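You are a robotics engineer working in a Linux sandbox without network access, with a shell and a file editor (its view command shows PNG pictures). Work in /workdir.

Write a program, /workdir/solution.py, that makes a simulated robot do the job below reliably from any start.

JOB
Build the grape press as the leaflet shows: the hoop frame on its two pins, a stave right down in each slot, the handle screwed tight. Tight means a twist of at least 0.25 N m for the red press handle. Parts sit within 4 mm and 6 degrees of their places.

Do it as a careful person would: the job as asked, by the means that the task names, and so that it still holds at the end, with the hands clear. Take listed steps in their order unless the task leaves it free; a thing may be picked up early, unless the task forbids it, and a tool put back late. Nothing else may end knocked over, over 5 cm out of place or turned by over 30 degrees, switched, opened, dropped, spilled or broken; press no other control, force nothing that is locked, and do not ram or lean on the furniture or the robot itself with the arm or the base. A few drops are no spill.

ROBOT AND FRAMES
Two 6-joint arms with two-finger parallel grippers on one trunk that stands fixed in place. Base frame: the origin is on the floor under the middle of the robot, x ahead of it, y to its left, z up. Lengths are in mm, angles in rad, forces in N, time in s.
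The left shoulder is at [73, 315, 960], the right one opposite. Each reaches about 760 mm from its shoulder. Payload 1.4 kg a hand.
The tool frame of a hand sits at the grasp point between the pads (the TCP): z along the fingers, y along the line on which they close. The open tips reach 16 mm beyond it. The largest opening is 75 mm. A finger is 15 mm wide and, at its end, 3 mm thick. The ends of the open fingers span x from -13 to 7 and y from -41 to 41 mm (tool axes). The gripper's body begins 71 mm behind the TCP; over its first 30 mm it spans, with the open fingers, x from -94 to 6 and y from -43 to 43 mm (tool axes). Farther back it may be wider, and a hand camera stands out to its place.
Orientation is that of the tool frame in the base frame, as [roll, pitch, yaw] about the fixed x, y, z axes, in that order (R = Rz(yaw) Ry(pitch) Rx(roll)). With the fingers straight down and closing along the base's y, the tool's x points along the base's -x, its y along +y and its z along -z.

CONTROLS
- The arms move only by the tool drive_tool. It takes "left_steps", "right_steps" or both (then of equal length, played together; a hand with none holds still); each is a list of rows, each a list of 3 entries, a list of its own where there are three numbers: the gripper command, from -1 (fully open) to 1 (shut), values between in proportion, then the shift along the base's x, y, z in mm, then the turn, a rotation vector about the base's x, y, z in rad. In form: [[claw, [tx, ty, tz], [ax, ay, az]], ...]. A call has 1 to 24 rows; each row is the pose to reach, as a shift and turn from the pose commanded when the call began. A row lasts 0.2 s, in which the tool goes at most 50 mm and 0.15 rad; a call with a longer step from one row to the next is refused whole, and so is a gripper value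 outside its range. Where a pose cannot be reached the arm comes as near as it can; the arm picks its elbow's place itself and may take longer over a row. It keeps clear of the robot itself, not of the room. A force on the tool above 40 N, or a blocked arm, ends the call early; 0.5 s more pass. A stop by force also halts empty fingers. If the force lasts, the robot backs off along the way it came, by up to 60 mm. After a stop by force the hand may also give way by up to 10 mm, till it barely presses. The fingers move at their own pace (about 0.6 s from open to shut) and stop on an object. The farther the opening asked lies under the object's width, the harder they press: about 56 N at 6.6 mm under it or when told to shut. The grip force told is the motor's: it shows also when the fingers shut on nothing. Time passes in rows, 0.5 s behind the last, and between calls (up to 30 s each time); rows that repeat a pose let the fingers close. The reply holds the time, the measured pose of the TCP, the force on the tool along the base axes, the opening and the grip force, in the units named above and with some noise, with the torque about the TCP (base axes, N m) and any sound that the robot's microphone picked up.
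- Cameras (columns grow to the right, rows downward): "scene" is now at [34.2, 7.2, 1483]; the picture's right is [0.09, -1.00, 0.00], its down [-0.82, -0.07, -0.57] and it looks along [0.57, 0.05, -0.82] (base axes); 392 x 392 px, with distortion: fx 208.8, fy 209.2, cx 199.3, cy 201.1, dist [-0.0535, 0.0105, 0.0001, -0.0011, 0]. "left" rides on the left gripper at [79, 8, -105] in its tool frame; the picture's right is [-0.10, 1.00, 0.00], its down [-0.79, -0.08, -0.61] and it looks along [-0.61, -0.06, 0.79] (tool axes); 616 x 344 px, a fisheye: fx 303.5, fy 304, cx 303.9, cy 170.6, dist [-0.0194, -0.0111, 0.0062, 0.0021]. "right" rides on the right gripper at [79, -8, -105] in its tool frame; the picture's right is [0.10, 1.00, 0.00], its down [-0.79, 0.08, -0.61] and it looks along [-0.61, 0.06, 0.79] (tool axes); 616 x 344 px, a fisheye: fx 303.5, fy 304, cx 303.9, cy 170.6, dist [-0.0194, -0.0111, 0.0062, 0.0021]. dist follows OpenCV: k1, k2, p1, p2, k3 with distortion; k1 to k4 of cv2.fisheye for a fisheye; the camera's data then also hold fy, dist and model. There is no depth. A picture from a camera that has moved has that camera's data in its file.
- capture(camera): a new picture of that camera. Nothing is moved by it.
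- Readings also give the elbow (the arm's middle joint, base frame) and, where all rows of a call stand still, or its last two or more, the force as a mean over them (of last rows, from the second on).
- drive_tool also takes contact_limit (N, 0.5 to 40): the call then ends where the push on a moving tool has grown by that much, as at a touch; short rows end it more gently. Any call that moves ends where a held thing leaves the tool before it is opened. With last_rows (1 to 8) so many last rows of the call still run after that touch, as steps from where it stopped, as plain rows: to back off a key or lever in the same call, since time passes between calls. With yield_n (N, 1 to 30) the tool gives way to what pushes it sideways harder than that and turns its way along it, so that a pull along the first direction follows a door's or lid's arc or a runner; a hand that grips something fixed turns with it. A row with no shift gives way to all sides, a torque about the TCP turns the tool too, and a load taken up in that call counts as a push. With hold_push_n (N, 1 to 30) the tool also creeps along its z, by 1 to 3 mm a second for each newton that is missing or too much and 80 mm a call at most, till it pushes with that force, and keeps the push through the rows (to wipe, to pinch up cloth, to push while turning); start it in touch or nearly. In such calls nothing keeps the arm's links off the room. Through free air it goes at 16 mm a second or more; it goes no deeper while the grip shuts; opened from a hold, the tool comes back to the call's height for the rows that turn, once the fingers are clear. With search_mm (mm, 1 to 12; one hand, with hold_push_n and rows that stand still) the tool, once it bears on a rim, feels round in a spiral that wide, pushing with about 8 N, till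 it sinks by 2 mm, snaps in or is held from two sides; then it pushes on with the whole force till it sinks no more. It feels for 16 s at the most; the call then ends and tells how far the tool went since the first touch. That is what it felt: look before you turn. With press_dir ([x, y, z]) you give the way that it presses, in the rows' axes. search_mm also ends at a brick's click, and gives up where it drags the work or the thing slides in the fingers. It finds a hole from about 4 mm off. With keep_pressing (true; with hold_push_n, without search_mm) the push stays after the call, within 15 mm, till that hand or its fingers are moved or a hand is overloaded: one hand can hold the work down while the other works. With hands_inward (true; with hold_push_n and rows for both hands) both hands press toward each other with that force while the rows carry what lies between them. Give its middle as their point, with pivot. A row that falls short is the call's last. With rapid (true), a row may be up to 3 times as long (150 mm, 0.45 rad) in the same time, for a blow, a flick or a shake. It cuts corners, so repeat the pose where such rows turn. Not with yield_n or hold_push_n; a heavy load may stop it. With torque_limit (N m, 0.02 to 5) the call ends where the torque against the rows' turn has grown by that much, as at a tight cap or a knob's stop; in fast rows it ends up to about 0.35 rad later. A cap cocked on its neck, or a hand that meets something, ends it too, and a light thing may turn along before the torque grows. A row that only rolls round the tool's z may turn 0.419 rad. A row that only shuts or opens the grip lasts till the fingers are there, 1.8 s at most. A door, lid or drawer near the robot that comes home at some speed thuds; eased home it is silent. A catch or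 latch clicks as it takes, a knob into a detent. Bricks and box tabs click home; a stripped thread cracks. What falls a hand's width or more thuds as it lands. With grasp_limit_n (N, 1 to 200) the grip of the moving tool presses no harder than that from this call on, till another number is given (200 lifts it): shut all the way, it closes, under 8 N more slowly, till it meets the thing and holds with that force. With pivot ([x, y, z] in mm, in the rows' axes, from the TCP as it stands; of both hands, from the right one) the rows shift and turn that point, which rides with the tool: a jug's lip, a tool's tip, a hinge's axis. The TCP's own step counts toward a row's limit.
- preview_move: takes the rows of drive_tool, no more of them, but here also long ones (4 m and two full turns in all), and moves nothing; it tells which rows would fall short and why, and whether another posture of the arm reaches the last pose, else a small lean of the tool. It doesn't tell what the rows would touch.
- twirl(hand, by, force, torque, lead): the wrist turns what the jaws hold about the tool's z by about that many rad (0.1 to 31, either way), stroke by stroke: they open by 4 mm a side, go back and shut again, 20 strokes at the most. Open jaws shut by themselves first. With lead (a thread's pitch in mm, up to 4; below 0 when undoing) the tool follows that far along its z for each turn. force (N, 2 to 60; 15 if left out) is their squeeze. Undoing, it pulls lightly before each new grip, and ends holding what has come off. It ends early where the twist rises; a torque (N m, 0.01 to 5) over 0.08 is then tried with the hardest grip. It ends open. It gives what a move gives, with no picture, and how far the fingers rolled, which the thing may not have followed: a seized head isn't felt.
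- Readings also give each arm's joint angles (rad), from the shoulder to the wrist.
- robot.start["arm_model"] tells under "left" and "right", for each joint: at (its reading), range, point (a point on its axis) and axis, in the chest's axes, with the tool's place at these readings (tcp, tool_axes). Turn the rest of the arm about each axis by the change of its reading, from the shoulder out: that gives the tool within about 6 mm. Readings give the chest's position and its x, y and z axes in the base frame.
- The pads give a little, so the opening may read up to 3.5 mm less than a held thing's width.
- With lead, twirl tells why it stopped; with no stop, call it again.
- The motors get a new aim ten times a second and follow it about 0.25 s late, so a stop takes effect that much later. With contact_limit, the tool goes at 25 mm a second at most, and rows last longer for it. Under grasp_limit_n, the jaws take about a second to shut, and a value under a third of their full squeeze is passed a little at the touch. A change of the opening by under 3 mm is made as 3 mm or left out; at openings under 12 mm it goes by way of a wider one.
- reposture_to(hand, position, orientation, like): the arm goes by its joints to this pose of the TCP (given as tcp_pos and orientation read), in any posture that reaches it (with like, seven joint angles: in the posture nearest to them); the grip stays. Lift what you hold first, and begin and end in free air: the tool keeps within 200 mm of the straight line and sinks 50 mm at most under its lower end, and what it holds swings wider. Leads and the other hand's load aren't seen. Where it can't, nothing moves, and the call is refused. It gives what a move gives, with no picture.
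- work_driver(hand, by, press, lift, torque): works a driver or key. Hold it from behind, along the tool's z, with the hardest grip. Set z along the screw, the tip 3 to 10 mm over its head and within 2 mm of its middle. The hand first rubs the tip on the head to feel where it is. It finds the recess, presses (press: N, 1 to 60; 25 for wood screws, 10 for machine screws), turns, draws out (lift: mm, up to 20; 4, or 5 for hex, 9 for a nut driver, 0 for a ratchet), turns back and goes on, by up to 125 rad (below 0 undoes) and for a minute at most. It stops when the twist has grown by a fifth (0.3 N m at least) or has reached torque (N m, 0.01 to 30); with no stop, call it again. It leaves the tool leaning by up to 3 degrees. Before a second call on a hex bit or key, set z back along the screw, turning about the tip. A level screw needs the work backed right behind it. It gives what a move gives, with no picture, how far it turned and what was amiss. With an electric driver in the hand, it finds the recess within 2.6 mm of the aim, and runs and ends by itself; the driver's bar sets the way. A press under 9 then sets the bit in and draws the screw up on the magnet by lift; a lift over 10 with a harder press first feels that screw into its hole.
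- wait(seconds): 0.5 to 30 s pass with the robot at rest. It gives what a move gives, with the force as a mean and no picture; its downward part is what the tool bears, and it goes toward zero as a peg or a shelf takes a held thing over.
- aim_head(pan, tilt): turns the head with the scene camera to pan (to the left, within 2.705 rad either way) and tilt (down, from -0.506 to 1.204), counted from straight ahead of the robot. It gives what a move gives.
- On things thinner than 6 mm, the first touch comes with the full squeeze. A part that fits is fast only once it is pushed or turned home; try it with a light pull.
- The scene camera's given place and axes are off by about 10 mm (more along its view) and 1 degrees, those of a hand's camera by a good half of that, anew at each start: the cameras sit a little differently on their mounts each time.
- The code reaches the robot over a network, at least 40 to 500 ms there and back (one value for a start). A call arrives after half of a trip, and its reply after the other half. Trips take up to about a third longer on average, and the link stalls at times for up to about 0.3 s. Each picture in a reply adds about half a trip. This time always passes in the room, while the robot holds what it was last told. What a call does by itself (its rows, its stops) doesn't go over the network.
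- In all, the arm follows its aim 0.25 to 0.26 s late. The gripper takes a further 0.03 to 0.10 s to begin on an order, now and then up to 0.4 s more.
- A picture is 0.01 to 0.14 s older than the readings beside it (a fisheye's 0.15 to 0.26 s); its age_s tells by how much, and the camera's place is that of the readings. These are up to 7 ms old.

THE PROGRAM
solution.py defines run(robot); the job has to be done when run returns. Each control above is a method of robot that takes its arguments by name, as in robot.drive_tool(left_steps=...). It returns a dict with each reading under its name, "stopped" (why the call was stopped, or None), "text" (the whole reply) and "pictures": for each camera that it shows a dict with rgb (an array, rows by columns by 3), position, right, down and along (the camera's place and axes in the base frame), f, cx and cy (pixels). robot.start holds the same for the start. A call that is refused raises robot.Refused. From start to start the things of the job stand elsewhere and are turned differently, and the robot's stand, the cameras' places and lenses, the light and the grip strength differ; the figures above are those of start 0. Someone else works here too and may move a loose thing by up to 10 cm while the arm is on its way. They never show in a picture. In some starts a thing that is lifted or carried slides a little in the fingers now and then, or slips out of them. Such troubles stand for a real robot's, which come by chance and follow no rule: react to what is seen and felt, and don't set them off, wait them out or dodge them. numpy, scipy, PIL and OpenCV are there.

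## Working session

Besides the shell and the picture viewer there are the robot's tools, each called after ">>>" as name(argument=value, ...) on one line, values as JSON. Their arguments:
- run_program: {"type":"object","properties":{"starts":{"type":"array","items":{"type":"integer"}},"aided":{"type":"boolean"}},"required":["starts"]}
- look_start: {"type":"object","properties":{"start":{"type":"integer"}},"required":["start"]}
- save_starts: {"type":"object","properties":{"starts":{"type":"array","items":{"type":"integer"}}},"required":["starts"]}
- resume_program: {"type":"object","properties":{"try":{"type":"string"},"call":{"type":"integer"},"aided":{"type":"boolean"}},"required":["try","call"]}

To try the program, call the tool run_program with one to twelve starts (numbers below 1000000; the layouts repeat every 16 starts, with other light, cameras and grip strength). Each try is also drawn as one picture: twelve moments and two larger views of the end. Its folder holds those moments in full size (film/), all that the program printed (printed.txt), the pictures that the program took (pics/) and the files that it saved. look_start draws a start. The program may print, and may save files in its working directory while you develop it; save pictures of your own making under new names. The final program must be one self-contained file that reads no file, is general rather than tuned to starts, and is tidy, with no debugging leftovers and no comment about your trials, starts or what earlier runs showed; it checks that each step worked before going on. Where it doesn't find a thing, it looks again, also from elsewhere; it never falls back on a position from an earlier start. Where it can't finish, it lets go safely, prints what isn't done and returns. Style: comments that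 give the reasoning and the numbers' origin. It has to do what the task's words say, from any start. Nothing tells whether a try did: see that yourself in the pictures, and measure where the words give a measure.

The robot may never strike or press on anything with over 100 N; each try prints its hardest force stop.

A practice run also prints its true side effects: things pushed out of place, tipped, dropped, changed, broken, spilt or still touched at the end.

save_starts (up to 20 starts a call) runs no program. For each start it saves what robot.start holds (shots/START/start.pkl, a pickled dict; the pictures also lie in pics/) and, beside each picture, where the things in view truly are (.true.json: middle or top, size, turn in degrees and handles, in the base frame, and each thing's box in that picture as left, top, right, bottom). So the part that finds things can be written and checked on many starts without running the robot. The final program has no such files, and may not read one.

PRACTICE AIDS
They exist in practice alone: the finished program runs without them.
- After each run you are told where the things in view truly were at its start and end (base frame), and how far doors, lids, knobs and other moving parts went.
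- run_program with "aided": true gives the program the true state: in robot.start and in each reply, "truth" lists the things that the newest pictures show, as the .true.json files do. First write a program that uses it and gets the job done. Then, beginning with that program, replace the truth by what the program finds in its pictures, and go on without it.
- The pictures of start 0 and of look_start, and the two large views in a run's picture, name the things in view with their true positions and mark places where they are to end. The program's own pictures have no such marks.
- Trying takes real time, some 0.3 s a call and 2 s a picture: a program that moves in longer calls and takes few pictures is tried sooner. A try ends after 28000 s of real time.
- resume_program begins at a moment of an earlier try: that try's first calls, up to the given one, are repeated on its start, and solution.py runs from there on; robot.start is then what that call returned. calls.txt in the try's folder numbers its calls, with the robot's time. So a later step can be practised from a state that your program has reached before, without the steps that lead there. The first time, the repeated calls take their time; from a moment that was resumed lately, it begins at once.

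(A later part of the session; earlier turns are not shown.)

```bash
cd /workdir && wc -l src/*.py && grep -E " as |grip .*collar" runs/060_start180/log.txt | head -30
```

```text
   181 src/a_geom.py
   465 src/b_vision.py
   203 src/c_parts.py
   218 src/d_arm.py
   409 src/e_world.py
   177 src/f_plan.py
   515 src/g_hands.py
   379 src/h_job.py
  2547 total
1123.2 c483    as collar 0.69
1130.8 c485    as collar 0.00
1130.8 c485    as lying collar 0.00
1130.8 c485    as upturned collar 0.93
1130.8 c485 grip upturned collar right hold [ 3.1  0.   0.  11.  40.  56.   0. ] tilt 31 turns 192 276 0.8s
1130.8 c485 grip upturned collar right hold [ 3.1  0.   0.  11.  40.  56.   0. ] tilt 31 turns 192 276 0.8s
1139.9 c487    as collar 0.00
1139.9 c487    as lying collar 0.00
1139.9 c487    as upturned collar 0.80
1145.4 c489    as collar 0.00
1145.4 c489    as lying collar 0.00
1145.4 c489    as upturned collar 0.80
1173.9 c504    as collar 0.00
1173.9 c504    as lying collar 0.00
1173.9 c504    as upturned collar 0.00
1183.2 c507    as collar 0.00
1183.2 c507    as lying collar 0.00
1183.2 c507    as upturned collar 0.00
1189.2 c509    as collar 0.00
1189.2 c509    as lying collar 0.71
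1189.2 c509    as upturned collar 0.00
1189.2 c509 grip lying collar right hold [  3.1 -10.    0.   11.   40.   56.    0. ] tilt 18 turns 0 276 0.3s
1189.2 c509 grip lying collar right hold [  3.1 -10.    0.   11.   40.   56.    0. ] tilt 18 turns 0 276 0.3s
1200.2 c512    as collar 0.00
1200.2 c512    as lying collar 0.86
1200.2 c512    as upturned collar 0.00
1205.1 c514    as collar 0.00
1205.1 c514    as lying collar 0.84
1205.1 c514    as upturned collar 0.00
1232.7 c530    as collar 0.60
```

```bash
cd /workdir && cat src/h_job.py
```

```text
# ----------------------------------------------------------------------------------------------
# The job
# ----------------------------------------------------------------------------------------------

BLOCKS = [(86.0, 0.0), (104.0, np.pi / 2), (122.0, 0.0)]  # heights and yaws: each part lies on the one before, the blocks crosswise
HANDLE_Z = 162.0  # the top of the collar
# Where a fingertip presses on a part that isn't down: how far from its middle, and how high.
PRESS_AT = {'strainer': (24.0, 3.4), 'board': (28.0, 15.4), 'block': (20.0, 18.0), 'collar': (13.0, 22.0), 'frame': (74.0, FRAME_TOP)}
# The job allows 4 mm and 6 degrees. Parts are put right from the first of these figures on, and refused beyond the second.
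HIGH, ASKEW = (3.0, 4.0), (0.055, 0.075)
CRANK = np.array([-2.0, 0.0, 2.0])  # the spot of the shut fingers that bears on the handle's rod; nearer the tips they ride over it
CRANK_AT = 42.0  # from the spindle: between the hub and the ball


def misfit(part, place):
    """By how much a part stands higher than its place, leans, and is turned."""
    off = inv(place.local) @ part.local
    return off[2, 3], np.linalg.norm(off[:2, 2]), wrap(bearing(off[:3, 0]), np.pi)


class Job(Mover):

    @property
    def base(self):
        return self.world.one('base')

    def survey(self):
        """Finds all parts with the head's camera, and sets each arm's camera right against them."""
        world = self.world
        for arm in self.arms:
            self.park(arm)
        world.discover(world.survey_view())
        for base, arm in itertools.product(world.all('base'), self.arms):
            self.back = base.at @ toward(world.ahead) + 20.0
            for _ in self.inspect(arm, base.at + 40.0 * UP, (380.0, 450.0, 520.0)):
                view, seen = world.look(arm, base)
                if base in seen:
                    world.discover(view)
                    break
        self.search()
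        self.back = self.base.at @ toward(world.ahead) + 20.0
        self.top = np.concatenate([hull(world.table(surely=True))] + [body.footprint() for body in world.standing()])

    def best_shift(self):
        """Where to slide the base, and the small parts that lie in that way.

        The arm that takes the staves must reach all slots, which it does well up to 500 mm from the spindle and
        hardly at 560. The other parts can be handed over if their arm is too far, but that takes time."""
        world, base = self.world, self.base
        shifts = np.r_[np.zeros((1, 3)), np.mgrid[-240.0:240.0:12.0, -240.0:240.0:12.0, 0:1].reshape(3, -1).T]
        spots, far = base.at + shifts, np.linalg.norm(shifts, axis=1)
        stave_arm = self.nearest_arm(world.one('rack').at)
        parts_arm = self.nearest_arm(np.mean([body.at for body in world.standing() if body.kind in SMALL], 0))
        cost = (2.0 * (np.maximum(stave_arm.distance(spots) - 485.0, 0.0) / 50.0) ** 2 + 1.2 * ramp(parts_arm.distance(spots), 505.0, 600.0)
                + 0.2 * (far > 0.0) + 0.002 * far)
        cost[(depth_in(self.top, spots) < PAN_RADIUS) & (far > 0.0)] = np.inf  # its feet stand under the rim
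        hits = in_the_way(world, base, shifts, 20.0)
        best = np.argmin(cost + sum(np.where(hit, 0.25 if other.kind in SMALL else np.inf, 0.0) for other, hit in hits.items()))
        return shifts[best], [other for other, hit in hits.items() if hit[best]]

    def bring_base(self):
        base = self.base
        for _ in range(10):
            shift, blockers = self.best_shift()
            # A pull is good to about 15 mm, so a short one pays only at the end of the reach.
            if np.linalg.norm(shift) < (25.0 if self.nearest_arm(base.at).distance(base.at) < 525.0 else 10.0):
                return
            if blockers:
                swept = hull([base.footprint() + along * shift[:2] + 16.0 * toward(a)[:2] for along in (0, 1) for a in yaws(90, 360)])
                if not (any(self.set_aside(part, None, [swept]) for part in blockers) or any(map(self.drag, blockers))):
                    raise Setback(f'there is no room for the {blockers[0].kind} that is in the way of the base')
            elif not self.pull(base, base.at + shift):
                raise Setback('the base cannot be pulled nearer')

    def loose(self, kind):
        return [part for part in self.world.all(kind) if part.parent is not self.base]

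    def set_upright(self, kind):
        """Gets the parts of the kind that have fallen over on their feet again."""
        for _ in range(6):
            fallen = [part for part in self.loose(kind) if part.kind != kind]
            if not fallen:
                return
            (self.stand_up if kind == 'stave' else self.tip_over)(fallen[0])
        raise Setback(f'the {kind} does not stay upright')

    def install(self, kind, place, order):
        """Brings a part of the kind to the place, unless one is there, and sees to it that it sits right."""
        if self.placed(kind, place) is None:
            if not self.loose(kind):
                raise Setback(f'no {kind} is to be found')
            self.set_upright(kind)
            for body in [self.base] + self.loose(kind):
                if body in self.world.unturned:
                    self.see(self.nearest_arm(body.at), body)
            self.put(self.fetch(sorted(self.loose(kind), key=order), place), place)
        self.put_right(self.placed(kind, place), place)

    def put_right(self, part, place):
        """Presses down or puts in anew a part that doesn't sit right."""
        if part not in self.world.sure:
            self.expect(part, place, wrap(part.yaw - bearing(pose_of(place)[:3, 0])))
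            self.see(self.nearest_arm(part.at), part, hanging=place.entry - 10.0)
        for tries in range(6):
            high, tilt, _ = misfit(part, place)
            if high < HIGH[tries > 0] and tilt < (0.035 if part.kind == 'frame' else 0.07):  # the wide frame leans least
                return
            if tries % 3 < 2:
                self.press_down(part, place)
            elif (grip := self.take(part, place)) is not None:
                self.put(grip, place)
        raise Setback(f'the {part.kind} does not sit right')

    def press_down(self, part, place):
        def options():
            inward = [bearing(arm.axis - part.at) for arm in self.arms]
            if part.kind == 'stave':
                points = [apply(part.T, [0.0, 0.0, STAVE_LENGTH])]
            else:
                points = [apply(part.T, PRESS_AT[part.kind][0] * toward(angle) + PRESS_AT[part.kind][1] * UP) for angle in yaws(180, 360)]
            return [(tilt, tips_at(point, angle + np.pi + swing, tilt), np.zeros(3))
                    for point in points for angle in inward for swing in (0.0, -0.6, 0.6) for tilt in TILTS[:9]]

        touched = self.touch(part, options, 0.0, ignore=[part])
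        if touched is None:
            raise Setback(f'the {part.kind} stands too high and is out of reach')
        arm = touched[0]
        for force in (3.0, 6.0):
            arm.follow([arm.solve(arm.T)] * 3, wrench_of(-force * UP, arm.T[:3, :3] @ TIPS))
        arm.follow([arm.solve(arm.T)] * 2)
        arm.slide(45.0 * UP)
        self.expect(part, place, wrap(part.yaw - bearing(pose_of(place)[:3, 0])))
        self.see(arm, part, hanging=place.entry - 10.0)

    def square(self, place):
        """Turns the block that is in the place about the spindle, by its end. The closing fingers alone take out 0.06 rad."""
        block, holds = self.placed('block', place), [Hold(0.0, x, 0.0, 10.0, 34.0, 45.0) for x in (-30.0, -35.0, -24.0, 29.0)]
        off = misfit(block, place)[2]
        rest = off - np.clip(off, -0.06, 0.06)
        touched = self.touch(self.base, lambda: [(0.5 * tilt, spun(pose_of(place), turn + rest) @ tool_on(hold, tilt), np.zeros(3))
                                                 for hold in holds for turn in BOTH_WAYS for tilt in TILTS[:-2]], holds[0].opening)
        if touched is None:
            return
        arm = touched[0]
        arm.open_to(holds[0].width - 2.0)
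        with contextlib.suppress(Setback):  # at the end of the reach, what has been gained is kept
            if rest:
                arm.swing(self.base.at, -rest)
        arm.open_to(holds[0].opening)
        for carried_along in self.world.all('block'):
            if carried_along.parent is self.base and carried_along.at[2] > block.at[2]:
                self.world.put(carried_along, spun(carried_along.T, -off), self.base, doubt(0.6, 0.5, 0.3, 5.0))
        self.expect(block, place)
        arm.rise(SPINDLE_TOP - 15.0 - place.local[2, 3])

    def on_spindle(self, kind, z, yaw=0.0):
        entry = SPINDLE_TOP + 10.0 - z
        return Place(self.base, upright(0.0, 0.0, z, yaw), entry, min(66.0, entry - 30.0), ALIKE[kind])

    def stack(self, kind, z, yaw=0.0):
        # The part nearest to the base is most in the way.
        self.install(kind, self.on_spindle(kind, z, yaw), lambda part: np.linalg.norm(part.at - self.base.at))

    def turn_of(self, place):
        """Looks by how much the block in the place has been turned out of it."""
        block, arm = self.placed('block', place), self.nearest_arm(self.base.at)
        self.world.put(block, spun(pose_of(place), misfit(block, place)[2]), self.base, doubt(0.6, 0.5, 0.3, 5.0))
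        try:
            self.see(arm, block)
        except Setback:
            self.world.unturned.add(block)
            self.see(arm, block)
        return misfit(block, place)[2]

    def line_up(self, count):
        """Sees that so many blocks lie in line. Fingers pass close by them, and whatever turns one may turn the others."""
        places = [self.on_spindle('block', z, yaw) for z, yaw in BLOCKS[:count]]
        suspect = bool(self.loose('stave'))
        for tries in range(8):
            offs = [0.0] + [self.turn_of(place) for place in places[:0:-1]][::-1]  # from the top down, for each hides the next
            # Walled in by the staves, the lowest shows only when well out of line. It is then sought only if the middle one has turned.
            suspect = suspect or abs(offs[1]) > ASKEW[1]
            if suspect:
                with contextlib.suppress(Setback):
                    offs[0] = self.turn_of(places[0])
            # The top block has the narrower limit, since the handle may yet turn it by 2 degrees.
            k = next((k for k, off in enumerate(offs) if abs(off) > ASKEW[tries > 0 or k < 2]), None)
            if k is None:
                return
            if (k, count) == (0, 3) and abs(offs[2] - offs[0]) > ASKEW[1]:  # the fingers get down only past a top block that is in line with it
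                self.square(places[2]._replace(local=spun(places[2].local, offs[0])))
            else:
                self.square(places[k])
        raise Setback('the blocks do not stay in line')

    def set_block(self, k):
        self.stack('block', *BLOCKS[k])
        self.line_up(k + 1)

    def seat_frame(self):
        self.world.unturned.add(self.base)  # the pins leave little room for an error in its yaw
        self.install('frame', Place(self.base, upright(0.0, 0.0, PAN_FLOOR), SPINDLE_TOP + 11.0 - PAN_FLOOR, 0.0, BOTH_WAYS, 5.5), id)

    def set_stave(self, slot):
        # The staves nearest to the base are kept for last: only they may be within reach of both arms.
        self.install('stave', slots(self.base)[slot], lambda part: -np.linalg.norm(part.at - self.base.at))

    def start_handle(self):
        """Sets the handle on the spindle's tip and turns it on, pressing lightly, as far as the wrist goes."""
        place = Place(self.base, upright(0.0, 0.0, HANDLE_Z), SPINDLE_TOP + 10.0 - HANDLE_Z, 10.0, ANY_WAY)
        if self.placed('handle', place) is not None:
            return
        grip = self.fetch([self.world.one('handle')], place)
        arm, room = grip.arm, Room(self.world, grip.arm)

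        def cost(turn):
            poses = [self.tool_over(grip._replace(place_turn=turn), place, lift) for lift in (8.0, place.entry)]
            return awkwardness(arm, poses) if room.gap(poses[0], grip.hold.opening) > 3.0 else np.inf

        limit = cost(grip.place_turn) + 0.7
        last, first = (list(itertools.takewhile(lambda turn: cost(turn) <= limit, grip.place_turn + way * yaws(5, 65)))[-1] for way in (-1, 1))
        self.enter(grip._replace(place_turn=first), place, 20.0)  # it comes to rest on the thread after 16 mm
        on = shifted(arm.pose_at(arm.aim), -arm.shortfall()[2] * UP)
        about = upright(*self.base.at)
        with contextlib.suppress(Setback):  # once on the thread, it must not be lifted again
            arm.follow([arm.aim] + [arm.solve(spun(about, -turn) @ inv(about) @ on) for turn in np.arange(0.0, first - last, 0.075)], wrench_of(-3.0 * UP))
            arm.follow([arm.aim])
        here = upright(0.0, 0.0, arm.load.at[2] - TABLE_Z, arm.load.yaw - self.base.yaw)
        self.let_go(grip._replace(place_turn=0.0), place._replace(local=here, entry=0.0))

    def crank_pose(self, arm, angle, z, tilt):
        R = tool_axes(bearing(self.base.at - arm.axis), tilt)
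        return pose(R, self.base.at + CRANK_AT * toward(angle) + (z + HANDLE_ARM_Z) * UP - R @ CRANK)

    def crank_angle(self, arm):
        return bearing(apply(arm.T, CRANK) - self.base.at)

    def engage(self):
        """Lowers shut fingers midway between the rods, behind the one that runs away from the arm or to its left.
        Returns the arm, the fingers' angle about the spindle and their tilt."""
        handle, arm = self.world.one('handle'), self.nearest_arm(self.base.at)
        if handle in self.world.unturned:
            self.see(arm, handle)
        z, heading, room = handle.local[2, 3], bearing(self.base.at - arm.axis), Room(self.world, arm, ignore=[handle, *self.arms])
        # At about 40 degrees the hand's body passes over the hub, and its camera over the staves.
        for tilt in np.radians([40, 35, 45, 30, 50, 25]):
            circle = [self.crank_pose(arm, angle, HANDLE_Z, tilt) for angle in yaws(30, 360)]
            if awkwardness(arm, circle) < 1.0 and min(room.gap(T, 0.0) for T in circle) > 3.0:
                break
        else:
            raise Setback('the fingers cannot go round the spindle')
        angle = heading + 0.2 + (handle.yaw - heading - 0.2) % np.pi + np.pi / 2
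        self.travel(arm, self.crank_pose(arm, angle, z + 45.0, tilt), 0.0)
        if arm.slide(-45.0 * UP, insist=2.0)[2] < -5.0:
            arm.slide(45.0 * UP)
            self.world.unturned.add(handle)
            raise Setback('the fingers came down on the handle')
        return arm, angle, tilt

    def engaged(self, arm, z):
        """Whether the fingers are still on the circle on which they bear on a rod of the handle at the height z."""
        spot = apply(arm.T, CRANK) - self.base.at
        return abs(np.hypot(*spot[:2]) - CRANK_AT) < 10.0 and spot[2] - z - HANDLE_ARM_Z < 7.5

    def disengage(self, arm, tilt):
        handle, angle = self.world.one('handle'), self.crank_angle(arm)
        z = handle.local[2, 3]
        arm.follow([arm.solve(self.crank_pose(arm, angle + back, z, tilt)) for back in (0.0, 0.0, 0.2, 0.4)])
        arm.slide(45.0 * UP)
        self.world.unturned.add(handle)
        self.see(arm, handle)

    def follow_handle(self, arm, z):
        """The rod lies about 0.35 rad ahead of the middle of the fingers that push it."""
        handle = self.world.one('handle')
        self.world.put(handle, upright(*self.base.at[:2], TABLE_Z + z, self.crank_angle(arm) - 0.35), self.base, doubt(0.5, 2.5, 0.7, 12.0))

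    def run_down(self):
        """Cranks the handle round with the fingers till it stalls on the collar. The thread's pitch is 2 mm."""
        handle = self.world.one('handle')
        arm, angle, tilt = self.engage()
        heading, z = bearing(self.base.at - arm.axis), handle.local[2, 3]
        for eighth in range(1, 8 * 10):
            angles, z = angle - np.pi / 16 * np.arange(1, 5), max(z - 0.25, HANDLE_Z)
            # 2 N turn the free handle. Pulled toward the arm, the leaning fingers would ride up without a push down.
            forces = [2.0 * toward(a - np.pi / 2) for a in angles]
            arm.follow([arm.solve(self.crank_pose(arm, a, z, tilt)) for a in angles],
                       np.array([wrench_of(f + np.tan(tilt) * min(f @ toward(heading), 0.0) * UP) for f in forces]))
            angle = angles[-1]
            stalled = wrap(self.crank_angle(arm) - angle) > 0.45  # running free, they lag by 0.15 at most
            if stalled or eighth % 8 == 0:
                self.follow_handle(arm, z)
            if stalled:
                break
            if eighth % 8 == 0:
                self.world.look(arm, handle)
                z = handle.local[2, 3]
        self.disengage(arm, tilt)
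        if not stalled or abs(handle.local[2, 3] - HANDLE_Z) > 2.5:
            raise Setback('the handle has not come down on the collar')

    def tighten(self):
        """Pushes the rod with 12 N at 42 mm: twice the twist that is asked for, and too little to slide the base."""
        handle = self.world.one('handle')
        arm, angle, tilt = self.engage()
        angles = angle - np.linspace(0.0, np.pi / 2 - 0.35, 9)
        arm.follow([arm.solve(self.crank_pose(arm, a, HANDLE_Z, tilt)) for a in angles])
        angle = angles[-1]
        forces, before = [3.0, 6.0, 8.0, 10.0, 11.0, 12.0, 12.0, 12.0], np.nan
        while forces and self.engaged(arm, HANDLE_Z):
            force = forces.pop(0)
            arm.follow([arm.solve(self.crank_pose(arm, angle, HANDLE_Z, tilt))] * 2, wrench_of(force * toward(angle - 0.35 - np.pi / 2)))
            before, angle = angle, self.crank_angle(arm)
        held = self.engaged(arm, HANDLE_Z) and abs(wrap(angle - before)) < 0.08
        self.follow_handle(arm, HANDLE_Z)
        self.disengage(arm, tilt)
        if not held or abs(handle.local[2, 3] - HANDLE_Z) > 2.5:
            raise Setback('the handle did not stand up to the push')

    def screw_tight(self):
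        self.run_down()
        self.tighten()

    def steps(self):
        return ([('survey', self.survey, ()), ('base', self.bring_base, ()),
                 ('strainer', self.stack, ('strainer', 34.0)), ('board', self.stack, ('board', 56.0))]
                + [(f'block {k + 1}', self.set_block, (k,)) for k in range(3)]
                + [('frame', self.seat_frame, ()), ('blocks in line', self.line_up, (3,))]
                + [(f'stave {k + 1}', self.set_stave, (k,)) for k in range(12)]
                + [('blocks in line', self.line_up, (3,)), ('collar', self.stack, ('collar', 140.0)), ('handle', self.start_handle, ()),
                   ('handle tight', self.screw_tight, ())])

    def withdraw(self):
        for arm in self.arms:
            if arm not in self.parked:
                self.free_hand(arm)
        for arm in self.arms:
            self.park(arm)

    def recover(self):
        """Frees the hands, and finds anew what is not where it was."""
        world, world.wanted = self.world, LOOSE
        self.withdraw()
        view, seen = world.look(None)
        world.sure -= {body for body in world.standing() if body not in seen}
        world.discover(view)
        self.search()
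        self.seek_staves(pockets(world.one('rack')))
        self.seek_staves(slots(self.base))
        if not self.loose('stave'):  # one that has fallen on the table is best seen and reached when the rack is empty
            world.wanted = LOOSE + ('stave',) * len(POCKETS)
            world.discover(view)
            self.search()

    def attempt(self, name, step, arguments):
        """Does a step, with a fresh start after each setback. Returns whether it is done."""
        for tries, lean in enumerate(LEANS):
            self.world.lean = lean
            try:
                if tries and self.top is not None:
                    self.recover()
                step(*arguments)
                return True
            except Setback as setback:
                print(f'{name}: {setback}')
        return False


def run(robot):
    job = Job(robot)
    steps = job.steps()
    left = [name for name, _, _ in itertools.dropwhile(lambda step: job.attempt(*step), steps)]
    try:
        job.withdraw()
    except Setback as setback:
        print(f'withdrawing: {setback}')
    print('Not done: ' + ', '.join(left) if left else 'The press is built.')
```

```bash
cd /workdir && ls runs/060_start180 && ls runs/060_start180/ov | tail -12 && tail -25 runs/060_start180/log.txt | cut -c1-200; cat dev/b.sh; cat dev/ov.py; cat dev/end.py
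```

```text
calls.txt
ck22.pkl
ck23.pkl
film
film.png
log.txt
ov
pics
printed.txt
solution.py
129.jpg
130.jpg
131.jpg
132.jpg
133.jpg
134.jpg
135.jpg
136.jpg
137.jpg
138.jpg
139.jpg
140.jpg
1243.7 c533    as collar 0.88
1243.7 c533    as lying collar 0.00
1243.7 c533    as upturned collar 0.00
1243.7 c533   locate collar True [ 491.4 -286.4] -> [ 492.7 -287. ] yaw 3
1243.7 c533 look 136 right coll:0.86/88(0.2,3.1)
1248.3 c534   settle right 1 at [ 487.2 -287.1  787.4] miss [ 0.  -0.1  0.9] [-2.2 -1.4  2.1] lag [ 0.4 -2.7  0.7  0.7 -1.1  2.6]
1248.3 c535    as collar 0.87
1248.3 c535    as lying collar 0.00
1248.3 c535    as upturned collar 0.00
1248.3 c535   locate collar True [ 492.7 -287. ] -> [ 492.5 -286.4] yaw -3
1248.3 c535 look 137 right coll:0.85/87(0.3,3.0)
1252.3 c536   settle right 1 at [ 488.2 -285.8  788.8] miss [-1.  -0.3 -0.5] [-1.3 -1.7 -2.4] lag [ 0.2 -2.1  7.5 -6.9 -2.6 -1.6]
1254.0 c537   slide [ -0.  -0. -23.] short [ 0.1 -0.4 -0.2] F [0.9, -0.2, 0.0] lag [ 0.5  1.4 -2.1  2.3 -4.5 -2. ]
1255.8 c538   grip 0.0 -> 35.7 at [ 487.  -285.8  765.1]
1257.8 c539   slide [ 0.  0. 55.] short [0.9 0.  2.2] F [1.4, -0.5, -2.3] lag [-0.8 -4.4 -1.6  1.4  0.9 -4.1]
1257.8 c540 look 138 right coll:0.94/79(0.8,0.2)
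1265.4 c542   settle right 2 at [418.3  75.9 955.8] miss [ 0.  -0.3  0. ] [-0.  -2.3  0.8] lag [ 0.1 -3.1  6.  -4.5 -1.1  1.4]
1265.4 c543 look 139 right base:0.61/896(3.1,0.2) rack:0.96/250(1.0,0.2) coll:0.87/79(0.2,0.1)
1268.7 c544   settle right 1 at [418.3  78.2 956. ] miss [-0.4 -0.7 -0.2] [-1.4 -2.5 -3.3] lag [ 1.2 -5.   9.5 -5.1 -4.7 -2.4]
1270.7 c545   slide [ -0.  -0. -26.] short [-0.2 -0.3  0.6] F [1.8, 2.1, -2.3] lag [ 1.2  0.9 -4.8  6.3 -4.9 -2.3]
1272.4 c546   slide [ -0.  -0. -24.] short [-0.3 -0.6 -1.3] F [1.0, 1.8, -0.5] lag [ 0.2  3.1 -1.9  4.3 -1.6  0.4]
1275.1 c548   grip 56.0 -> 55.5 at [417.4  78.5 906.1]
1277.0 c550 look 140 right base:0.63/922(0.4,0.0) rack:0.96/248(0.7,0.1) coll:0.67/78(1.2,0.6)
1277.0 c550 MISFIT collar high 1.1 tilt 0.6 turn -48.0 xy [-0. -0.]
1277.0 c550 ===== end
#!/bin/bash
# dev build: dev/b.sh "args of dev_run" [extra code on stdin with -]
cd /workdir; { cat src/*.py dev/hooks.py | sed "s/^        if merits\[best\] < /        DEV['merits'] = '%.2f vs %.2f' % (merits[best], np.max(merits * others))\n&/"; [ "$2" = "-" ] && cat; echo "def run(robot): dev_run(robot, $1)"; } > solution.py; python -c "import ast;ast.parse(open('/workdir/solution.py').read())"
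import sys,cv2,numpy as np,glob
d=glob.glob('/workdir/runs/%s*'%sys.argv[1])[-1]; ims=[]
import os
for n in [n for n in sys.argv[3:] if os.path.exists("%s/ov/%03d.jpg"%(d,int(n)))]:
    im=cv2.imread('%s/ov/%03d.jpg'%(d,int(n))); k=float(sys.argv[2]); im=cv2.resize(im,None,fx=k,fy=k,interpolation=cv2.INTER_AREA); cv2.putText(im,n,(4,18),0,.6,(0,255,255),2); ims.append(im)
h=max(i.shape[0] for i in ims); w=max(i.shape[1] for i in ims); cols=min(len(ims),max(1,1900//w))
ims=[cv2.copyMakeBorder(i,0,h-i.shape[0],0,w-i.shape[1],0) for i in ims]
while len(ims)%cols: ims.append(ims[0]*0)
cv2.imwrite('/workdir/dev/m.png',np.vstack([np.hstack(ims[i:i+cols]) for i in range(0,len(ims),cols)]))
# python dev/end.py 053 : last hand picture of each try of a run -> dev/m.png
import sys,glob,cv2,numpy as np
ims=[]
for r in sorted(glob.glob(f'/workdir/runs/{sys.argv[1]}_*')):
    fs=sorted([f for f in glob.glob(r+'/pics/*.png') if 'scene' not in f],key=lambda f:int(f.split('/')[-1].split('_')[0]))
    im=cv2.imread(fs[-1])[::-1,::-1]; im=(255*(im/255.)**.7).astype(np.uint8)
    im=cv2.resize(im[60:344,160:460],None,fx=1.4,fy=1.4,interpolation=cv2.INTER_CUBIC)
    cv2.putText(im,r.split('start')[-1],(5,20),0,.7,(0,255,255),2); ims.append(im)
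while len(ims)%4: ims.append(ims[0]*0)
cv2.imwrite('/workdir/dev/m.png',np.vstack([np.hstack(ims[i:i+4]) for i in range(0,len(ims),4)]))
```

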